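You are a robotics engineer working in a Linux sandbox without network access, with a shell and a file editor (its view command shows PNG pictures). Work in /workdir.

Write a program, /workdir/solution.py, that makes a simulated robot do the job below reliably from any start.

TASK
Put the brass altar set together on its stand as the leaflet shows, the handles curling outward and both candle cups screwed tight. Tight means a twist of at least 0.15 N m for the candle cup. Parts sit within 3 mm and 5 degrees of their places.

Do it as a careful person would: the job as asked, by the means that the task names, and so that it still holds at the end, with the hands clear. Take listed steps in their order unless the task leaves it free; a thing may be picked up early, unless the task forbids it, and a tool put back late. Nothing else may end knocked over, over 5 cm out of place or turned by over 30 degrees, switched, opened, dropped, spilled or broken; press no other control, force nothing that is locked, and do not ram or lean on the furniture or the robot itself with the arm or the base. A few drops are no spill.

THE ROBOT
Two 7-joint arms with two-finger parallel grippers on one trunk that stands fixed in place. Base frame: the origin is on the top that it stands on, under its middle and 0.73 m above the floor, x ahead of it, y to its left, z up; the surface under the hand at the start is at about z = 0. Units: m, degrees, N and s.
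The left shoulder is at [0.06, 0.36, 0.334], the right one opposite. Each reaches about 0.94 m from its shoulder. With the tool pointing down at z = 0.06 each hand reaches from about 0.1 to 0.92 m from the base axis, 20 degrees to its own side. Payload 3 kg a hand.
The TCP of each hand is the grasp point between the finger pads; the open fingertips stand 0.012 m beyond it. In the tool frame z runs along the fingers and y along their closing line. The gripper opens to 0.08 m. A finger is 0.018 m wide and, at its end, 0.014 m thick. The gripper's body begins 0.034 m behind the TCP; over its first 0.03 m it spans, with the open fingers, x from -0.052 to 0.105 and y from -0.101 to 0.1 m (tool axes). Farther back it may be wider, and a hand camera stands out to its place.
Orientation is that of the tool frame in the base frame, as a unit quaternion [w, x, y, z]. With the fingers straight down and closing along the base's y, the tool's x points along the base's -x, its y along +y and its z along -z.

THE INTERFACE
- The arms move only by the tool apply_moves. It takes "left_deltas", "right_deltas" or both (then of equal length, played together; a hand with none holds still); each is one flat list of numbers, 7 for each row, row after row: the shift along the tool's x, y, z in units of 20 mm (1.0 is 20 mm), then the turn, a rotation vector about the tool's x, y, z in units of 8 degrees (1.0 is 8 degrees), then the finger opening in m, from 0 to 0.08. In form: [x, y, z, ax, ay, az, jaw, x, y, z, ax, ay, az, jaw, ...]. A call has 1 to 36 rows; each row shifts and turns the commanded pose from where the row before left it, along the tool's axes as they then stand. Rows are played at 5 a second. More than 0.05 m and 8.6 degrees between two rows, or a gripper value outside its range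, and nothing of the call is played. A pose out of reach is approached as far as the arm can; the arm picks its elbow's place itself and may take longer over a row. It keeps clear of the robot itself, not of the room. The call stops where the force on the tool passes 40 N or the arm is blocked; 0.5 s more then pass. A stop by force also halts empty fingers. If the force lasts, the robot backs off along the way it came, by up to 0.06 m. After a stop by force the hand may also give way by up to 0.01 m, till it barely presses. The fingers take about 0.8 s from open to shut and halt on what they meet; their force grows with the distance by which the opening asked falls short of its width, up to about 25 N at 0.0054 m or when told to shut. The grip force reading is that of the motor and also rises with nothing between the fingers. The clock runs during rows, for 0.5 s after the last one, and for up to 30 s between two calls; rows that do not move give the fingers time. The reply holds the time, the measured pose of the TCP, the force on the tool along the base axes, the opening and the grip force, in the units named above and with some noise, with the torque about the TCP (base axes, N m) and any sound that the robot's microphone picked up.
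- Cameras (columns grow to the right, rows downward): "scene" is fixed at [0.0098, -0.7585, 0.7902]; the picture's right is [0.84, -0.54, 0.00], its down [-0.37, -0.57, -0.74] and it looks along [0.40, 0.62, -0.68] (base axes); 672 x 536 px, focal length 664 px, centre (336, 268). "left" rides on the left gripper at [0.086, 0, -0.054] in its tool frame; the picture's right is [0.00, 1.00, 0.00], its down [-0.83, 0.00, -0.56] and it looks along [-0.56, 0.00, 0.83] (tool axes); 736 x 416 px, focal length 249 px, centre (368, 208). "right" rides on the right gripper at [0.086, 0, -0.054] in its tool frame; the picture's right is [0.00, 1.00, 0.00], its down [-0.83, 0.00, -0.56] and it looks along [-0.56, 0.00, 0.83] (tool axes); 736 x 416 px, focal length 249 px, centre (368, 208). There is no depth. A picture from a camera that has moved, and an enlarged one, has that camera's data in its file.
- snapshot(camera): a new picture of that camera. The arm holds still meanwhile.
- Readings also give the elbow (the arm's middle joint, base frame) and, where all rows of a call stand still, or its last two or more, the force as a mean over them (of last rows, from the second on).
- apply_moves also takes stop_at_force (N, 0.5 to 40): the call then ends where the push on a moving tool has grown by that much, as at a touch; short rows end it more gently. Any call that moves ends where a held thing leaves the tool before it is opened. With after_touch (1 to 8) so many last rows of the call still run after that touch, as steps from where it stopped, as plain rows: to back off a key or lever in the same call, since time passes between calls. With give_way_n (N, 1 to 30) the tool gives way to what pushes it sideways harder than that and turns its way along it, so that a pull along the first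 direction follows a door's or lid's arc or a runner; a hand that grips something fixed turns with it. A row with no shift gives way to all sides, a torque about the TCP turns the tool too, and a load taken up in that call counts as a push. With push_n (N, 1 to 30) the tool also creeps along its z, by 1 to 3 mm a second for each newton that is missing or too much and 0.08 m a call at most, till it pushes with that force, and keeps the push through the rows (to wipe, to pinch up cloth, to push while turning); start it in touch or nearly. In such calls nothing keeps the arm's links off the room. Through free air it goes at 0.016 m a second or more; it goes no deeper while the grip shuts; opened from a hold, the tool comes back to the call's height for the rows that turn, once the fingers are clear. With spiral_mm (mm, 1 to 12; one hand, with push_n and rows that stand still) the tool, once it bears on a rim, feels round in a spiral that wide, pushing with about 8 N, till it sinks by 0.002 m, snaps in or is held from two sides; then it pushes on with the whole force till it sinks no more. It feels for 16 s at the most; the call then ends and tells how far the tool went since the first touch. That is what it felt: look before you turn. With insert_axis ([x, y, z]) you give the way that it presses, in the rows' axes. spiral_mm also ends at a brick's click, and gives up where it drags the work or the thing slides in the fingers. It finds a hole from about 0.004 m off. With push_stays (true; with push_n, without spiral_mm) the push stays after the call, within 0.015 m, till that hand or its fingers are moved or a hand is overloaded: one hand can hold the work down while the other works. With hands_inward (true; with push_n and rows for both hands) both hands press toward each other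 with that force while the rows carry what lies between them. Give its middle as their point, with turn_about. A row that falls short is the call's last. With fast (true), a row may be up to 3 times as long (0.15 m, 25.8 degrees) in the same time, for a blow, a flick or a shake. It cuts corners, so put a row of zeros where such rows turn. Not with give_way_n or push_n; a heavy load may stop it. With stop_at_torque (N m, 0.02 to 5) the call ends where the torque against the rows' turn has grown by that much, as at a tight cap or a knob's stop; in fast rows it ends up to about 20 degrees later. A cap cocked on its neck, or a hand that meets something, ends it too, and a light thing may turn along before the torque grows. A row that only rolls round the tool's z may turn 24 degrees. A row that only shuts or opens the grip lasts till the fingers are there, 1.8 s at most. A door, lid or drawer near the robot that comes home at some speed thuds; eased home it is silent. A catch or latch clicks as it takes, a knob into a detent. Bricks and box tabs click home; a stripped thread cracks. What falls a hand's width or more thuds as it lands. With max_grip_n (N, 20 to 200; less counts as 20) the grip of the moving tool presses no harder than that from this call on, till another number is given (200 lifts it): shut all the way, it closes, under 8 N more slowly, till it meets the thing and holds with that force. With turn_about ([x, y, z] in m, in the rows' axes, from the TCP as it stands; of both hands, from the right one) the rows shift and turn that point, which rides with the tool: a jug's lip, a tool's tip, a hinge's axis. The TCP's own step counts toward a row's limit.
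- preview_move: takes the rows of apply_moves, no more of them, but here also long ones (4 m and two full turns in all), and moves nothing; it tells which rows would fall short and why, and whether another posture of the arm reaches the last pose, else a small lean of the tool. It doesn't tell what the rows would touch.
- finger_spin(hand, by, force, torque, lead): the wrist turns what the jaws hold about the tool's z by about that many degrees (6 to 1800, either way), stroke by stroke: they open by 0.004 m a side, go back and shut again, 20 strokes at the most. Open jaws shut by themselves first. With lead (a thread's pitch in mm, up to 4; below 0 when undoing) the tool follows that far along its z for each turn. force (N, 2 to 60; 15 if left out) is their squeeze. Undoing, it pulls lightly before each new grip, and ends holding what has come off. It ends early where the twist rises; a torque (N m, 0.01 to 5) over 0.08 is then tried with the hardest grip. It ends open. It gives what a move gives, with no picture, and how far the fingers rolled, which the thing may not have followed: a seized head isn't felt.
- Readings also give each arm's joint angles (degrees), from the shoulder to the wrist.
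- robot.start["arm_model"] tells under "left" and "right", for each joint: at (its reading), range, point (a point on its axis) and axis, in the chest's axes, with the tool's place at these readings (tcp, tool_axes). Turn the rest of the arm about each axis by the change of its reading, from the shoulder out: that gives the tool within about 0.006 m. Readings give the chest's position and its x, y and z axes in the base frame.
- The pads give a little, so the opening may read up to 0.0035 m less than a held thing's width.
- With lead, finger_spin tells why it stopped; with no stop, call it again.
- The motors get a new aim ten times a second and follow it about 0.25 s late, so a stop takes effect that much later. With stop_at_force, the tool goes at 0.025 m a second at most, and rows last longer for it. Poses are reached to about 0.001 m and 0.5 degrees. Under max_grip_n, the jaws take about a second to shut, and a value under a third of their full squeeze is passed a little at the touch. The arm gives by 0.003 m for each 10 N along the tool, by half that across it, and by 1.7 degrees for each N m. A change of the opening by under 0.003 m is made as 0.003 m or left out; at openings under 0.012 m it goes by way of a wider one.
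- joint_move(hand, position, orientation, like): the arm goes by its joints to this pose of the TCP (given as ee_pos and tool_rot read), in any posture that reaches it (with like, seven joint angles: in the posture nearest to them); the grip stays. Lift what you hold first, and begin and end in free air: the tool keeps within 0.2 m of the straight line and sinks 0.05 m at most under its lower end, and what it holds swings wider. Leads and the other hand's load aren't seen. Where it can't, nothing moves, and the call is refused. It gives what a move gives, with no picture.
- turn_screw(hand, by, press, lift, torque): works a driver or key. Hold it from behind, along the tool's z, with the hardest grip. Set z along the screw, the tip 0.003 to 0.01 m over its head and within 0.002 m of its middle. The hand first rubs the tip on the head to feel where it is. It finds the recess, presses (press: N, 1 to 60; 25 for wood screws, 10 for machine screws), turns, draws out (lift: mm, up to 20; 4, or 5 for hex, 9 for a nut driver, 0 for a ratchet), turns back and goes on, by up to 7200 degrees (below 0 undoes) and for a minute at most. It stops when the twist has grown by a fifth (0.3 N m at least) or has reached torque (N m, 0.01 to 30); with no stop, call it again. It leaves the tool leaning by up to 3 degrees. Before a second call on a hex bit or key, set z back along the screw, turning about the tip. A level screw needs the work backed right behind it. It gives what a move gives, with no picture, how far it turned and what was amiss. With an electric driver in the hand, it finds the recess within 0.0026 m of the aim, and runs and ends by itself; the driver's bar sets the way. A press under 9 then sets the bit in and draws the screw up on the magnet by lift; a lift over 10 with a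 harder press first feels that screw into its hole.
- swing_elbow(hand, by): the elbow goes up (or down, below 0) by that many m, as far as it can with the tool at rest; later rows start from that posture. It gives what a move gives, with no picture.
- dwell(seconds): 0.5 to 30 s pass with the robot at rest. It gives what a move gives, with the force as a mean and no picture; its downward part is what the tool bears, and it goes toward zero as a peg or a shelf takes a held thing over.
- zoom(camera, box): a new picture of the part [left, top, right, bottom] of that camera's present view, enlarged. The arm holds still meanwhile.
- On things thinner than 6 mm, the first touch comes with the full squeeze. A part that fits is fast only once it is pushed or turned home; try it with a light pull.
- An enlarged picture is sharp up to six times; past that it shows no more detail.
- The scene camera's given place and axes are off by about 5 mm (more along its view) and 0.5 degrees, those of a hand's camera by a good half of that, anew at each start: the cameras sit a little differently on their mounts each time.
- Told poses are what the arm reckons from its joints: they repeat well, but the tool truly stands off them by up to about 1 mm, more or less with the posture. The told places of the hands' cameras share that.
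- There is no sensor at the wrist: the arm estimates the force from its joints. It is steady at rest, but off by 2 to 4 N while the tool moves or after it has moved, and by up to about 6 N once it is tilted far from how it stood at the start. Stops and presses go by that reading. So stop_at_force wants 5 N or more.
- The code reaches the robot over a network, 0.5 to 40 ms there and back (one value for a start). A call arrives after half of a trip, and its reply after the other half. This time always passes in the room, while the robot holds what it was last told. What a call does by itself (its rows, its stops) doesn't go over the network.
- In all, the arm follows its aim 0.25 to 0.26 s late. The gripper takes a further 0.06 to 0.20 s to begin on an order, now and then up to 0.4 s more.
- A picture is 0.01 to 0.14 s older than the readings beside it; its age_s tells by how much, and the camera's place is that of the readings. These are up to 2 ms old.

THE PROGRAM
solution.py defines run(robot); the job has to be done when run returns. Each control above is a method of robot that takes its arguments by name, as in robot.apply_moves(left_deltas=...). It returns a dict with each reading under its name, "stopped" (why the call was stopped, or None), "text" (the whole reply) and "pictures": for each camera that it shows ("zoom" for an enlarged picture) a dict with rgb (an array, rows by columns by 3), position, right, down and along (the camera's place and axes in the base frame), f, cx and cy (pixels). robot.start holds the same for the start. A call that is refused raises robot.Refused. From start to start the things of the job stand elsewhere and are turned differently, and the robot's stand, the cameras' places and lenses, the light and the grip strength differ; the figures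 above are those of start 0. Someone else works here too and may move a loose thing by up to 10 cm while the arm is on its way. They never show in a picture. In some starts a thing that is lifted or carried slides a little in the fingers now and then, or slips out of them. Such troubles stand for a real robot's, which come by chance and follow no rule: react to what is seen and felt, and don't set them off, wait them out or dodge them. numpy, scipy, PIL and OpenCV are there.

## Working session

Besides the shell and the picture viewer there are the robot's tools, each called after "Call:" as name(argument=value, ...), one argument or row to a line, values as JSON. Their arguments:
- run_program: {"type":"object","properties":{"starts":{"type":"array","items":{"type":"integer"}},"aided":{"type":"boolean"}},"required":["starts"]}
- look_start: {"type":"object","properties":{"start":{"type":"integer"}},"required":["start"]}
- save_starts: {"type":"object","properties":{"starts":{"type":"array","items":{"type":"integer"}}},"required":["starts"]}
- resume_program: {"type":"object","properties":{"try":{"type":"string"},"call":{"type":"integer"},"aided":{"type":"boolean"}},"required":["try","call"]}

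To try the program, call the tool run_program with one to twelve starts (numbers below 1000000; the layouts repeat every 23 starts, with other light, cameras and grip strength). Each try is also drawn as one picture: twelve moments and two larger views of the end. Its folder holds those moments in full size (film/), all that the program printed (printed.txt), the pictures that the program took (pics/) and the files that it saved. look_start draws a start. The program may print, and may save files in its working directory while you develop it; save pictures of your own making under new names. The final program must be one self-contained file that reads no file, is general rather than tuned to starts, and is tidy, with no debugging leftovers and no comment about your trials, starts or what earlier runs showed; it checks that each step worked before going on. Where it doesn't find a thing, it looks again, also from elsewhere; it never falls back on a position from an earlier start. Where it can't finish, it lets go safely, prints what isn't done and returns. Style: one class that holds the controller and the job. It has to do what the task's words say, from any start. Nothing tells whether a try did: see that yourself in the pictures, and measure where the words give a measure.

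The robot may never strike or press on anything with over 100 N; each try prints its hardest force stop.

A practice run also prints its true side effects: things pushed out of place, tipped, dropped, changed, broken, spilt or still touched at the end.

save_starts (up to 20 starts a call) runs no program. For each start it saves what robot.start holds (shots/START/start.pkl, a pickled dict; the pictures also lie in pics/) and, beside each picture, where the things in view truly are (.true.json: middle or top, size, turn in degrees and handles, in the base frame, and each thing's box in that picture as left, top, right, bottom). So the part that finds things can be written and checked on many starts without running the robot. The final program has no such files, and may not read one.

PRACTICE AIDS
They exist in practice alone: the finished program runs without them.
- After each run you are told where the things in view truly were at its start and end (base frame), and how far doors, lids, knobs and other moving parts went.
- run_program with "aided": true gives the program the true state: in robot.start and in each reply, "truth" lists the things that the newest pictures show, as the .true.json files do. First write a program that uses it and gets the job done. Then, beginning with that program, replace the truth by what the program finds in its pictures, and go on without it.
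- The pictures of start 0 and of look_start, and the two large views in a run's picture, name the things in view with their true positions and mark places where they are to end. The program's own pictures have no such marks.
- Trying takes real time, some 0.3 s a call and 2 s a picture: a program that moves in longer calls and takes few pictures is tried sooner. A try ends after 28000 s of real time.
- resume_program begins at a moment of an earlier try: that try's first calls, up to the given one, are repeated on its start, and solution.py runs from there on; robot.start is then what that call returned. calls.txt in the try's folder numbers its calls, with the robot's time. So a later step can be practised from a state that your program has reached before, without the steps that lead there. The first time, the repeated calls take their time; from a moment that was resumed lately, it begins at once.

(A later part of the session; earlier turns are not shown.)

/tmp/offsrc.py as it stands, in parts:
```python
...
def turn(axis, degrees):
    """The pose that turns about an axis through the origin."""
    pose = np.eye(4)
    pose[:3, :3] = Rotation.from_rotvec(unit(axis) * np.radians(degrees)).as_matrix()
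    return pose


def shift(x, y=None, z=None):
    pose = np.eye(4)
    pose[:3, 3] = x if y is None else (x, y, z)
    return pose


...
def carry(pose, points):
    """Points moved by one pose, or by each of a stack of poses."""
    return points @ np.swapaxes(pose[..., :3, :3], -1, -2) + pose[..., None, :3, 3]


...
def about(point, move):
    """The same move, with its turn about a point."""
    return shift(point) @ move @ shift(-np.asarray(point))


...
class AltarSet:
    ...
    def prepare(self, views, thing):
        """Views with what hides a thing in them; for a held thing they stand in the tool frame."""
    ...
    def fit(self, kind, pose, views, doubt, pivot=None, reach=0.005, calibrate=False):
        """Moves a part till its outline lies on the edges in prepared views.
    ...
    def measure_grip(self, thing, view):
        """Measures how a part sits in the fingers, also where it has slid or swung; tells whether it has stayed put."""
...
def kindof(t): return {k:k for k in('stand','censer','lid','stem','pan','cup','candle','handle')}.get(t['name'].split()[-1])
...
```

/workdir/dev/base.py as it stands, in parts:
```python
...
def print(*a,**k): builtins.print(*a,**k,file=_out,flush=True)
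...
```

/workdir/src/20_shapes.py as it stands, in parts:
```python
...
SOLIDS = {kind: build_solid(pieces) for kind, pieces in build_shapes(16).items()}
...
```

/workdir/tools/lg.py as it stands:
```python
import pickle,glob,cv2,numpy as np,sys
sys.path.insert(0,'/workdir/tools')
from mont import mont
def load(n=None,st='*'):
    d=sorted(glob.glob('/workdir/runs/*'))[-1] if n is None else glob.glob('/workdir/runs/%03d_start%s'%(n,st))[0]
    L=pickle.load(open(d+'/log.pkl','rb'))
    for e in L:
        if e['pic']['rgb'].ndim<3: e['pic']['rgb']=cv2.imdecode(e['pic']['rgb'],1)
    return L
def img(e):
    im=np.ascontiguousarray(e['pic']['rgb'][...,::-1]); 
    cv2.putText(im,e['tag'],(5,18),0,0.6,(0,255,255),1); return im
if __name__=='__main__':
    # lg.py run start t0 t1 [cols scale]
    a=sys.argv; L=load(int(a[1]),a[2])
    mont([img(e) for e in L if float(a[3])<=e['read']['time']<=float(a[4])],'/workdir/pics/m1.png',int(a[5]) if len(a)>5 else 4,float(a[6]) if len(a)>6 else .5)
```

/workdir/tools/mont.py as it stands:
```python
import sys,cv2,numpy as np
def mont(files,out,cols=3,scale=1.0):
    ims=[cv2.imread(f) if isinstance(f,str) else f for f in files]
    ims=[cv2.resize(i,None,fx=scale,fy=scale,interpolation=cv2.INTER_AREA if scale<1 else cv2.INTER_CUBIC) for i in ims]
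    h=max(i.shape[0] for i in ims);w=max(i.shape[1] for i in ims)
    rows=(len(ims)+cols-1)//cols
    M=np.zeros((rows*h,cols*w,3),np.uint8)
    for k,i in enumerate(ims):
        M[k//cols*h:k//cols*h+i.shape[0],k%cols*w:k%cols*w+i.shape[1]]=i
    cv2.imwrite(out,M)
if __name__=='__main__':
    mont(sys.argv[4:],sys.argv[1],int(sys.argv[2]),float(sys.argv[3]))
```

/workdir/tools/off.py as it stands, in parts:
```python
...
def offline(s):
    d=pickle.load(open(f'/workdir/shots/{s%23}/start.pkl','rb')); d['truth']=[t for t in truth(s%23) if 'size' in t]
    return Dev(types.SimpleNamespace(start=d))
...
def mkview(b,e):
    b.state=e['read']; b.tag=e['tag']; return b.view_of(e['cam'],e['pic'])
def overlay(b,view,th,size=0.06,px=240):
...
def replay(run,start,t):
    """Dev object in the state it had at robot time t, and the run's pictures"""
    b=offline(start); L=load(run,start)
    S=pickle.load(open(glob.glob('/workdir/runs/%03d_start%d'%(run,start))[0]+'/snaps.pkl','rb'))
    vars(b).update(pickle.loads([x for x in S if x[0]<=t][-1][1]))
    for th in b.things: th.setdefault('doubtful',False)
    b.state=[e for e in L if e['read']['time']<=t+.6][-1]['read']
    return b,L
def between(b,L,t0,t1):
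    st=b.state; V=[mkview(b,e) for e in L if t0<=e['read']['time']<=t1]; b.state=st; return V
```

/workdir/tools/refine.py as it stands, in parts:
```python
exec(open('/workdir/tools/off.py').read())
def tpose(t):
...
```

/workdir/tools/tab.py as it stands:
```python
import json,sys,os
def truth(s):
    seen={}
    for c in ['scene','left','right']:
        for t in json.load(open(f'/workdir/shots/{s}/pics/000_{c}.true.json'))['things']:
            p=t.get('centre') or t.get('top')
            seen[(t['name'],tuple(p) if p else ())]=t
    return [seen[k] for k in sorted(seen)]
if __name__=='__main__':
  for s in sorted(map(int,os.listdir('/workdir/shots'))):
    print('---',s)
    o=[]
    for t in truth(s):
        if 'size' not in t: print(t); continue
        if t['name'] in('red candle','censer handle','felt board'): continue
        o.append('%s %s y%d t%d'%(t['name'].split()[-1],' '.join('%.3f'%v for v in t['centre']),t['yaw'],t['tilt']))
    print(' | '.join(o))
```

```bash
cd /workdir && cat runs/031_start37/out.txt | cut -c1-170
```

```text
[540 1] restored 539.8
[563 21] spot [0.401 0.408 0.019] pan 0.72 0.86 5 pan180 3958/0.72/1.00 pan24 3488/0.51/1.00 pan27 3430/0.46/1.00
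[576 31] inspect pan [0.401 0.408 0.021] 3 pan 0.89 0.94 [0.401 0.408 0.03 ] lean 179.8 pan180 2706/0.89/1.00 pan180 2706/0.89/1.00 pan0 3296/0.89/1.00
[576 34] plan pan 5 1 5.6 5.6
[576 36] plan pan 5 4 5.6 5.6
[586 41] approach pan left 2850 open 0.074 cost 0.9
[586 42] measure pan 1.00 209 [ 0.031  0.109 -0.093] 0.1
[592 46] at grip None [ 0.369 -0.042 -0.169]
[595 50] lifted left [0.404 0.409 0.088] F [1.4, -0.6, -0.6] w 0.0546 q [-10  11   0 145   4  54   3] 
[595 51] in hand pan 0.86 167 foot [-0.169 -0.242  0.027] [ 0.016 -0.     0.01 ] w 0.0546
[595 51] carry 0.4
[599 55] in hand pan 0.82 103 foot [ 0.014 -0.009  0.016] [ 0.002 -0.001  0.002] w 0.0546
[599 55] measure stand 1.00 88 [0.025 0.153 0.062] 0.0
[604 59] pressed [-0.2 -0.1  5.8] miss [ 0.2  0.4 -0.3] left [0.337 0.214 0.15 ] F [-0.8, -2.5, 1.4] w 0.0546 q [ 32  -5   2 153 -14  59 -16] 
[606 61] pressed [-0.  -0.3  0.1] miss [ 0.2  0.4 -0.3] left [0.337 0.214 0.144] F [0.5, -2.6, 1.1] w 0.0546 q [ 32  -4   2 153 -15  59 -15] stopped in row 6 (left hand):
[618 72] inspect pan [0.335 0.216 0.137] 3 pan 0.94 0.92 [0.335 0.217 0.146] lean 179.3 pan179 1135/0.94/0.46 pan32 87/0.31/0.08 pan150 29/0.22/0.12
[618 74] plan pan 2 1 2.1 2.1
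[623 76] approach pan left -90 open 0.074 cost 0.2
[624 77] measure pan 0.78 120 [ 0.338 -0.008 -0.123] 0.0
[630 81] at grip None [0.405 0.694 0.209]
[633 85] lifted left [0.337 0.22  0.193] F [2.6, 1.0, -2.0] w 0.0546 q [-11  16   3 146  53 101  15] 
[633 86] in hand pan 0.79 110 foot [-0.099 -0.12   0.46 ] [-0.001 -0.008  0.006] w 0.0546
[633 86] carry 0.8
[640 93] in hand pan 0.80 132 foot [-3.087 -0.041  4.928] [ 0.008 -2.961 -0.029] w 0.0546
[640 93] measure stand 0.97 136 [-0.406  0.625  0.072] 0.1
[644 98] pressed [-0.3  0.1 30.5] miss [-0.2  0.3 -0.2] left [0.337 0.226 0.17 ] F [4.3, 2.0, -1.8] w 0.0546 q [ -13   13    1  154   63   93 -168] stopped in row 2 (left
[651 112] spiral [-0.47  -4.035  2.983]  stops so far: 1, the hardest at 40 N stopped in row 3 (left hand): it sank and bears again, or is held from two sides; the comman
[652 114] pressed [-0.5 -4.1  3. ] miss [-0.2  0.3 -0.2] left [0.337 0.221 0.143] F [3.7, 0.3, 0.4] w 0.0546 q [ -12   19    2  152   64   91 -172] stopped in row 3 (left
[655 119] in hand pan 0.81 163 foot [-0.356 -0.063  1.12 ] [-0.001 -3.087  0.017] w 0.0546
[655 119] carry 0.3
[657 121] in hand pan 0.80 129 foot [-0.151 -0.053  0.202] [ 0.001 -0.021 -0.005] w 0.0546
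[657 122] measure stand 0.95 98 [ 0.324  0.245 -0.082] 0.0
[661 125] pressed [-0.2 -0.  30.1] miss [-0.2  0.1  0.3] left [0.34  0.225 0.17 ] F [3.2, -0.2, -1.3] w 0.0546 q [ -10   16    2  146   52   95 -165] stopped in row 2 (le
[662 126] pressed [-0.1  0.1 29.9] miss [-0.2  0.1  0.3] left [0.34  0.226 0.17 ] F [3.6, 0.7, 0.0] w 0.0546 q [ -10   16    2  146   52   95 -165] stopped in row 2 (left
[670 141] spiral [-2.635 -4.041  2.682]  stops so far: 1, the hardest at 40 N stopped in row 3 (left hand): it sank and bears again, or is held from two sides; the comman
[671 144] pressed [-2.6 -4.1  2.6] miss [-0.2  0.1  0.3] left [0.338 0.221 0.142] F [4.3, -0.7, -1.3] w 0.0546 q [ -10   20    3  145   53   92 -168] stopped in row 3 (le
[675 148] in hand pan 0.69 166 foot [-0.67   0.046  1.329] [-0.006 -3.769 -0.017] w 0.0546
[675 148] carry 0.2
[677 150] in hand pan 0.76 127 foot [-0.103 -0.091  0.263] [ 0.001 -0.026  0.01 ] w 0.0546
[677 150] measure stand 0.85 89 [ 0.035 -0.032 -0.045] 0.0
[680 154] pressed [ 0.1  0.1 30.4] miss [ 0.4  0.2 -0.3] left [0.343 0.225 0.17 ] F [3.9, -0.6, 0.5] w 0.0546 q [  -6   18    3  140   42   97 -164] stopped in row 2 (lef
[689 171] spiral [-4.012 -3.662  2.622]  stops so far: 1, the hardest at 40 N stopped in row 3 (left hand): it sank and bears again, or is held from two sides; the comman
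[690 173] pressed [-3.9 -3.7  2.6] miss [ 0.4  0.2 -0.3] left [0.339 0.221 0.142] F [4.2, -0.2, -0.6] w 0.0546 q [  -6   22    4  139   42   94 -166] stopped in row 3 (le
[694 178] in hand pan 0.18 164 foot [-0.258 -0.044 -0.221] [ 0.001 -0.01   0.008] w 0.0546
[694 178] carry 0.3
[696 181] in hand pan 0.71 126 foot [-0.575 -0.03   1.558] [ -0.005 -12.905   0.116] w 0.0546
[696 181] carry inf
[696 181] carry inf
[696 181] carry inf
[696 181] carry inf
[704 189] lowered left [0.396 0.418 0.113] F [3.9, -2.2, -1.5] w 0.0546 q [ -25   37    1  117   21  105 -170] 
[722 204] inspect pan [0.389 0.411 0.024] 3 pan 0.94 0.94 [0.395 0.42  0.012] lean 0.2 pan0 3156/0.94/1.00 pan0 3155/0.94/1.00 pan0 3153/0.94/1.00
[736 216] inspect pan [0.395 0.42  0.021] 3 pan 0.94 0.95 [0.395 0.42  0.012] lean 0.1 pan0 3244/0.94/1.00 pan0 3243/0.94/1.00 pan0 3243/0.94/1.00
[736 219] plan pan 2 1 1.4 1.4
[745 224] approach pan left 30 open 0.074 cost 0.7
[746 226] measure pan 1.00 246 [-0.275 -0.017 -0.221] 0.1
[751 230] at grip None [ 0.008 -0.059 -0.407]
[755 235] lifted left [0.397 0.42  0.088] F [-0.3, -1.2, -1.4] w 0.0552 q [-10  10   0 146   3  54   2] 
[755 236] in hand pan 0.88 195 foot [-0.389 -0.321 -0.426] [ 0.031 -0.006  0.02 ] w 0.0552
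[755 236] carry 0.3
[759 242] in hand pan 0.74 121 foot [-0.062 -0.003  0.027] [ 0.008 -0.002  0.007] w 0.0552
[759 242] measure stand 1.00 91 [-0.083 -1.013  0.071] 0.0
[763 247] pressed [0.4 0.1 6.3] miss [-0.   0.1 -0.1] left [0.337 0.215 0.152] F [1.7, -1.4, -0.3] w 0.0552 q [ 32  -5   2 153 -14  60 -15] 
[765 249] pressed [ 0.4  0.1 -0.2] miss [-0.   0.1 -0.1] left [0.337 0.215 0.146] F [0.3, -2.0, 0.0] w 0.0552 q [ 32  -4   2 153 -15  59 -15] stopped in row 5 (left hand)
[768 252] measure pan 1.00 246 [0.397 0.216 0.174] 0.1
[768 252] seat pan 1 [0.398 0.218 0.174] lean 0.0
[768 252] RESULT True
[781 264] inspect pan [ 0.361 -0.135  0.019] 3 pan 0.92 0.94 [ 0.36  -0.136  0.012] lean 0.1 pan0 3092/0.92/1.00 pan0 3092/0.92/1.00 pan19 2876/0.58/1.00
[781 267] plan pan 2 1 0.6 0.6
[788 271] approach pan left 10 open 0.074 cost 0.5
[789 272] measure pan 0.89 239 [-0.238 -0.268 -0.145] 0.2
[794 276] at grip None [-0.591 -0.414 -0.009]
[798 280] lifted left [ 0.359 -0.137  0.088] F [1.7, -0.5, -1.5] w 0.0552 q [ 58  30   1 112  -1  47  -1] 
[798 281] in hand pan 0.96 178 foot [ 0.078 -0.306 -0.124] [-0.017 -0.016  0.002] w 0.0552
[798 281] carry 0.1
[802 285] in hand pan 0.97 163 foot [-0.024 -0.027 -0.013] [-0.026 -0.007  0.001] w 0.0552
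[802 285] measure stand 1.00 100 [-0.16  -0.214  0.039] 0.0
[806 290] pressed [-0.1  0.4  5.2] miss [-0.1  0.2  0.6] left [ 0.336 -0.028  0.151] F [-0.6, -0.8, -0.3] w 0.0552 q [ 53   9   1 135  -2  46  -4] 
[808 292] pressed [ 0.1 -0.5  0.3] miss [-0.1  0.2  0.6] left [ 0.336 -0.029  0.146] F [-1.0, -0.7, -0.6] w 0.0552 q [ 53  10   2 135  -2  45  -4] stopped in row 5 (left 
[810 295] measure pan 0.91 179 [0.067 0.075 0.084] 0.1
[810 295] seat pan -1 [0.062 0.071 0.084] lean 0.0
[810 295] RESULT True
TRUTH [('pan', [0.336, 0.217, 0.139], 0), ('pan', [0.335, -0.027, 0.139], 0)]
```

```bash
cd /workdir && cat > /tmp/a.py <<'E'
exec(open('/workdir/tools/off.py').read())
b,L=replay(31,37,636)
th=b.load['left']; g0=th['grip'].copy()
V=between(b,L,639,641)
e=[e for e in L if 639<e['read']['time']<641][0]; b.state=e['read']
v=V[0]
ims=[]
for i in range(2):
    t=dict(th,pose=v['tool']@th['grip'],hand=None)
    keep=b.things; b.things=[x for x in keep if x is not th]
    ims.append(overlay(b,v,t,0.045,480)); b.things=keep
    b.measure_grip(th,v)
mont(ims,'/workdir/pics/m1.png',2,1)
E
python3 /tmp/a.py; cat /tmp/out.txt
```

```text
[640 0] in hand pan 0.90 133 foot [-12.428  -0.034 -13.894] [ 0.313 70.138  0.3  ] w 0.0546
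[640 0] in hand pan 0.91 133 foot [-0.293 -0.065  0.103] [0.02  0.014 0.008] w 0.0546
```

View /workdir/pics/m1.png

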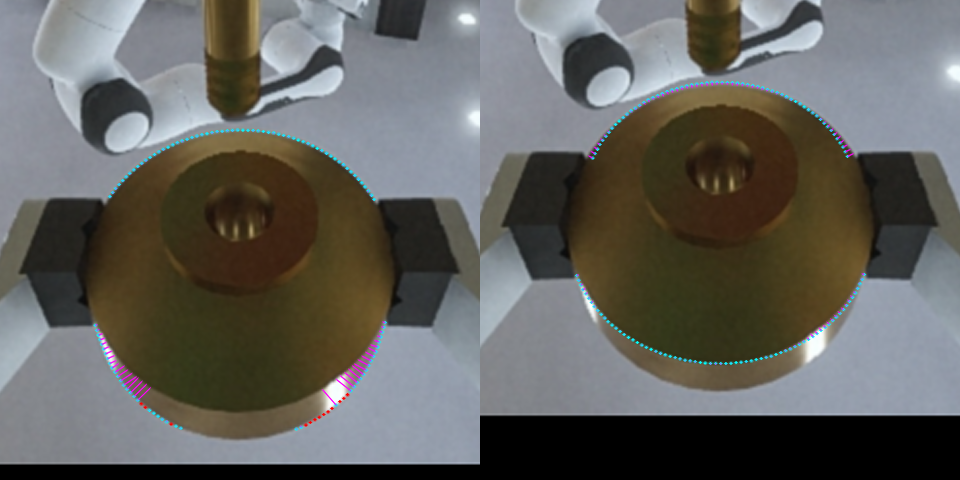

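```bash
cd /workdir && cat > tools/griptest.py <<'E'
exec(open('/workdir/tools/off.py').read())
import re
def cases(run,start):
    d=glob.glob('/workdir/runs/%03d_start%d'%(run,start))[0]
    L=load(run,start); S=pickle.load(open(d+'/snaps.pkl','rb')); b=offline(start)
    ts=[float(m.group(1)) for m in re.finditer(r'\[(\d+) \d+\] in hand',open(d+'/out.txt').read())]
    for e in L:
        t=e['read']['time']
        if not any(abs(t-x)<=.51 for x in ts): continue
        vars(b).update(pickle.loads([x for x in S if x[0]<t-1e-6][-1][1]))
        th=b.load[e['cam']]
        if th is None: continue
        v=mkview(b,e)
        tr=[np.array(x['centre']) for x in e['truth'] or [] if kindof(x)==th['kind']]
        if not tr: continue
        c=min(tr,key=lambda c:np.linalg.norm(c-v['tool'][:3,3]))
        yield b,th,v,c,t
def mid(th,v):
    k=th['kind']; m=SOLIDS[k]['middle'].copy()
    if k=='censer': m=np.array([0,0,.0515])
    return carry(v['tool']@th['grip'],m[None])[0]
E
cat > /tmp/a.py <<'E'
exec(open('/workdir/tools/griptest.py').read())
def variant(self,thing,view,r0,margin):
        views, pivot = self.prepare([view], thing), np.array([0, 0, 0.003])
        found = self.fit(thing["kind"], thing["grip"], views, (0.001, 0.001, 0.001, 0.5, 0.3, 0.5), pivot,reach=r0)
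        m0=found['match']
        steps = [np.eye(4)]
        if found["match"] < 0.7:
            steps += [shift(x, 0, z) for x in (-0.006, 0, 0.006) for z in (-0.006, 0, 0.006, 0.012)]
            steps += [about(pivot, turn(Y, angle)) for angle in (-60, -45, -30, -15, 15, 30, 45, 60)]
        for i, step in enumerate(steps):
            doubt = (0.003, 0.001, 0.003, 2, 8, 2) if i else (0.001, 0.001, 0.001, 1, 3, 1)
            other = self.fit(thing["kind"], step @ thing["grip"], views, doubt, pivot)
            if other["count"] > 35 and other["match"] > max(found["match"] + (0.1 if i else margin), 0.65):
                found = other
        if found["match"] < 0.55 or found["count"] < 25: return dict(thing),m0,found['match']
        return dict(thing,grip=found['pose']),m0,found['match']
E=[]
for run,start in [(31,37),(29,37)]+[(28,s) for s in (30,31,33,37,39,40,41,45)]:
    for b,th,v,c,t in cases(run,start):
        R=[variant(b,th,v,*a) for a in((.005,.04),(.002,.06))]
        es=[np.linalg.norm(mid(x,v)-c)*1000 for x in [th]+[r[0] for r in R]]
        E.append(es)
        if abs(es[1]-es[2])>.7 or es[2]>3: print(run,start,t,th['kind'],np.round(es,1),np.round([r[1:] for r in R],2).ravel())
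print(len(E),np.mean(E,0),np.median(E,0))
E
python3 /tmp/a.py
```

```text
31 37 639.6 pan [0.6 8.5 8.5] [0.63 0.9  0.63 0.9 ]
31 37 655.4 pan [5.2 5.9 5.9] [0.52 0.82 0.52 0.82]
31 37 657.3 pan [5.7 5.9 5.9] [0.8  0.8  0.81 0.81]
31 37 676.6 pan [6.5 6.8 6.8] [0.73 0.73 0.73 0.73]
31 37 694.0 pan [4.9 4.9 4.9] [0.18 0.18 0.17 0.17]
31 37 695.9 pan [5.5 5.2 5.2] [0.28 0.72 0.28 0.72]
29 37 525.4 pan [1.  4.8 4.8] [0.6 0.8 0.6 0.8]
28 33 571.9 lid [0.6 3.2 3.2] [0.69 0.97 0.69 0.97]
28 33 576.7 lid [3.4 3.4 3.4] [0.88 0.88 0.88 0.88]
28 37 902.2 candle [1.  3.6 3.6] [0.53 0.83 0.53 0.83]
28 41 372.5 lid [2.1 3.5 3.5] [0.54 0.78 0.51 0.78]
28 45 370.2 lid [10.7 10.7 10.7] [0.8 0.8 0.8 0.8]
28 45 383.0 lid [3.3 3.5 8.7] [0.55 0.66 0.6  0.73]
28 45 681.7 cup [1.5 3.2 3.2] [0.   0.97 0.   0.97]
221 [1.288 1.29  1.312] [0.963 0.955 0.957]
```

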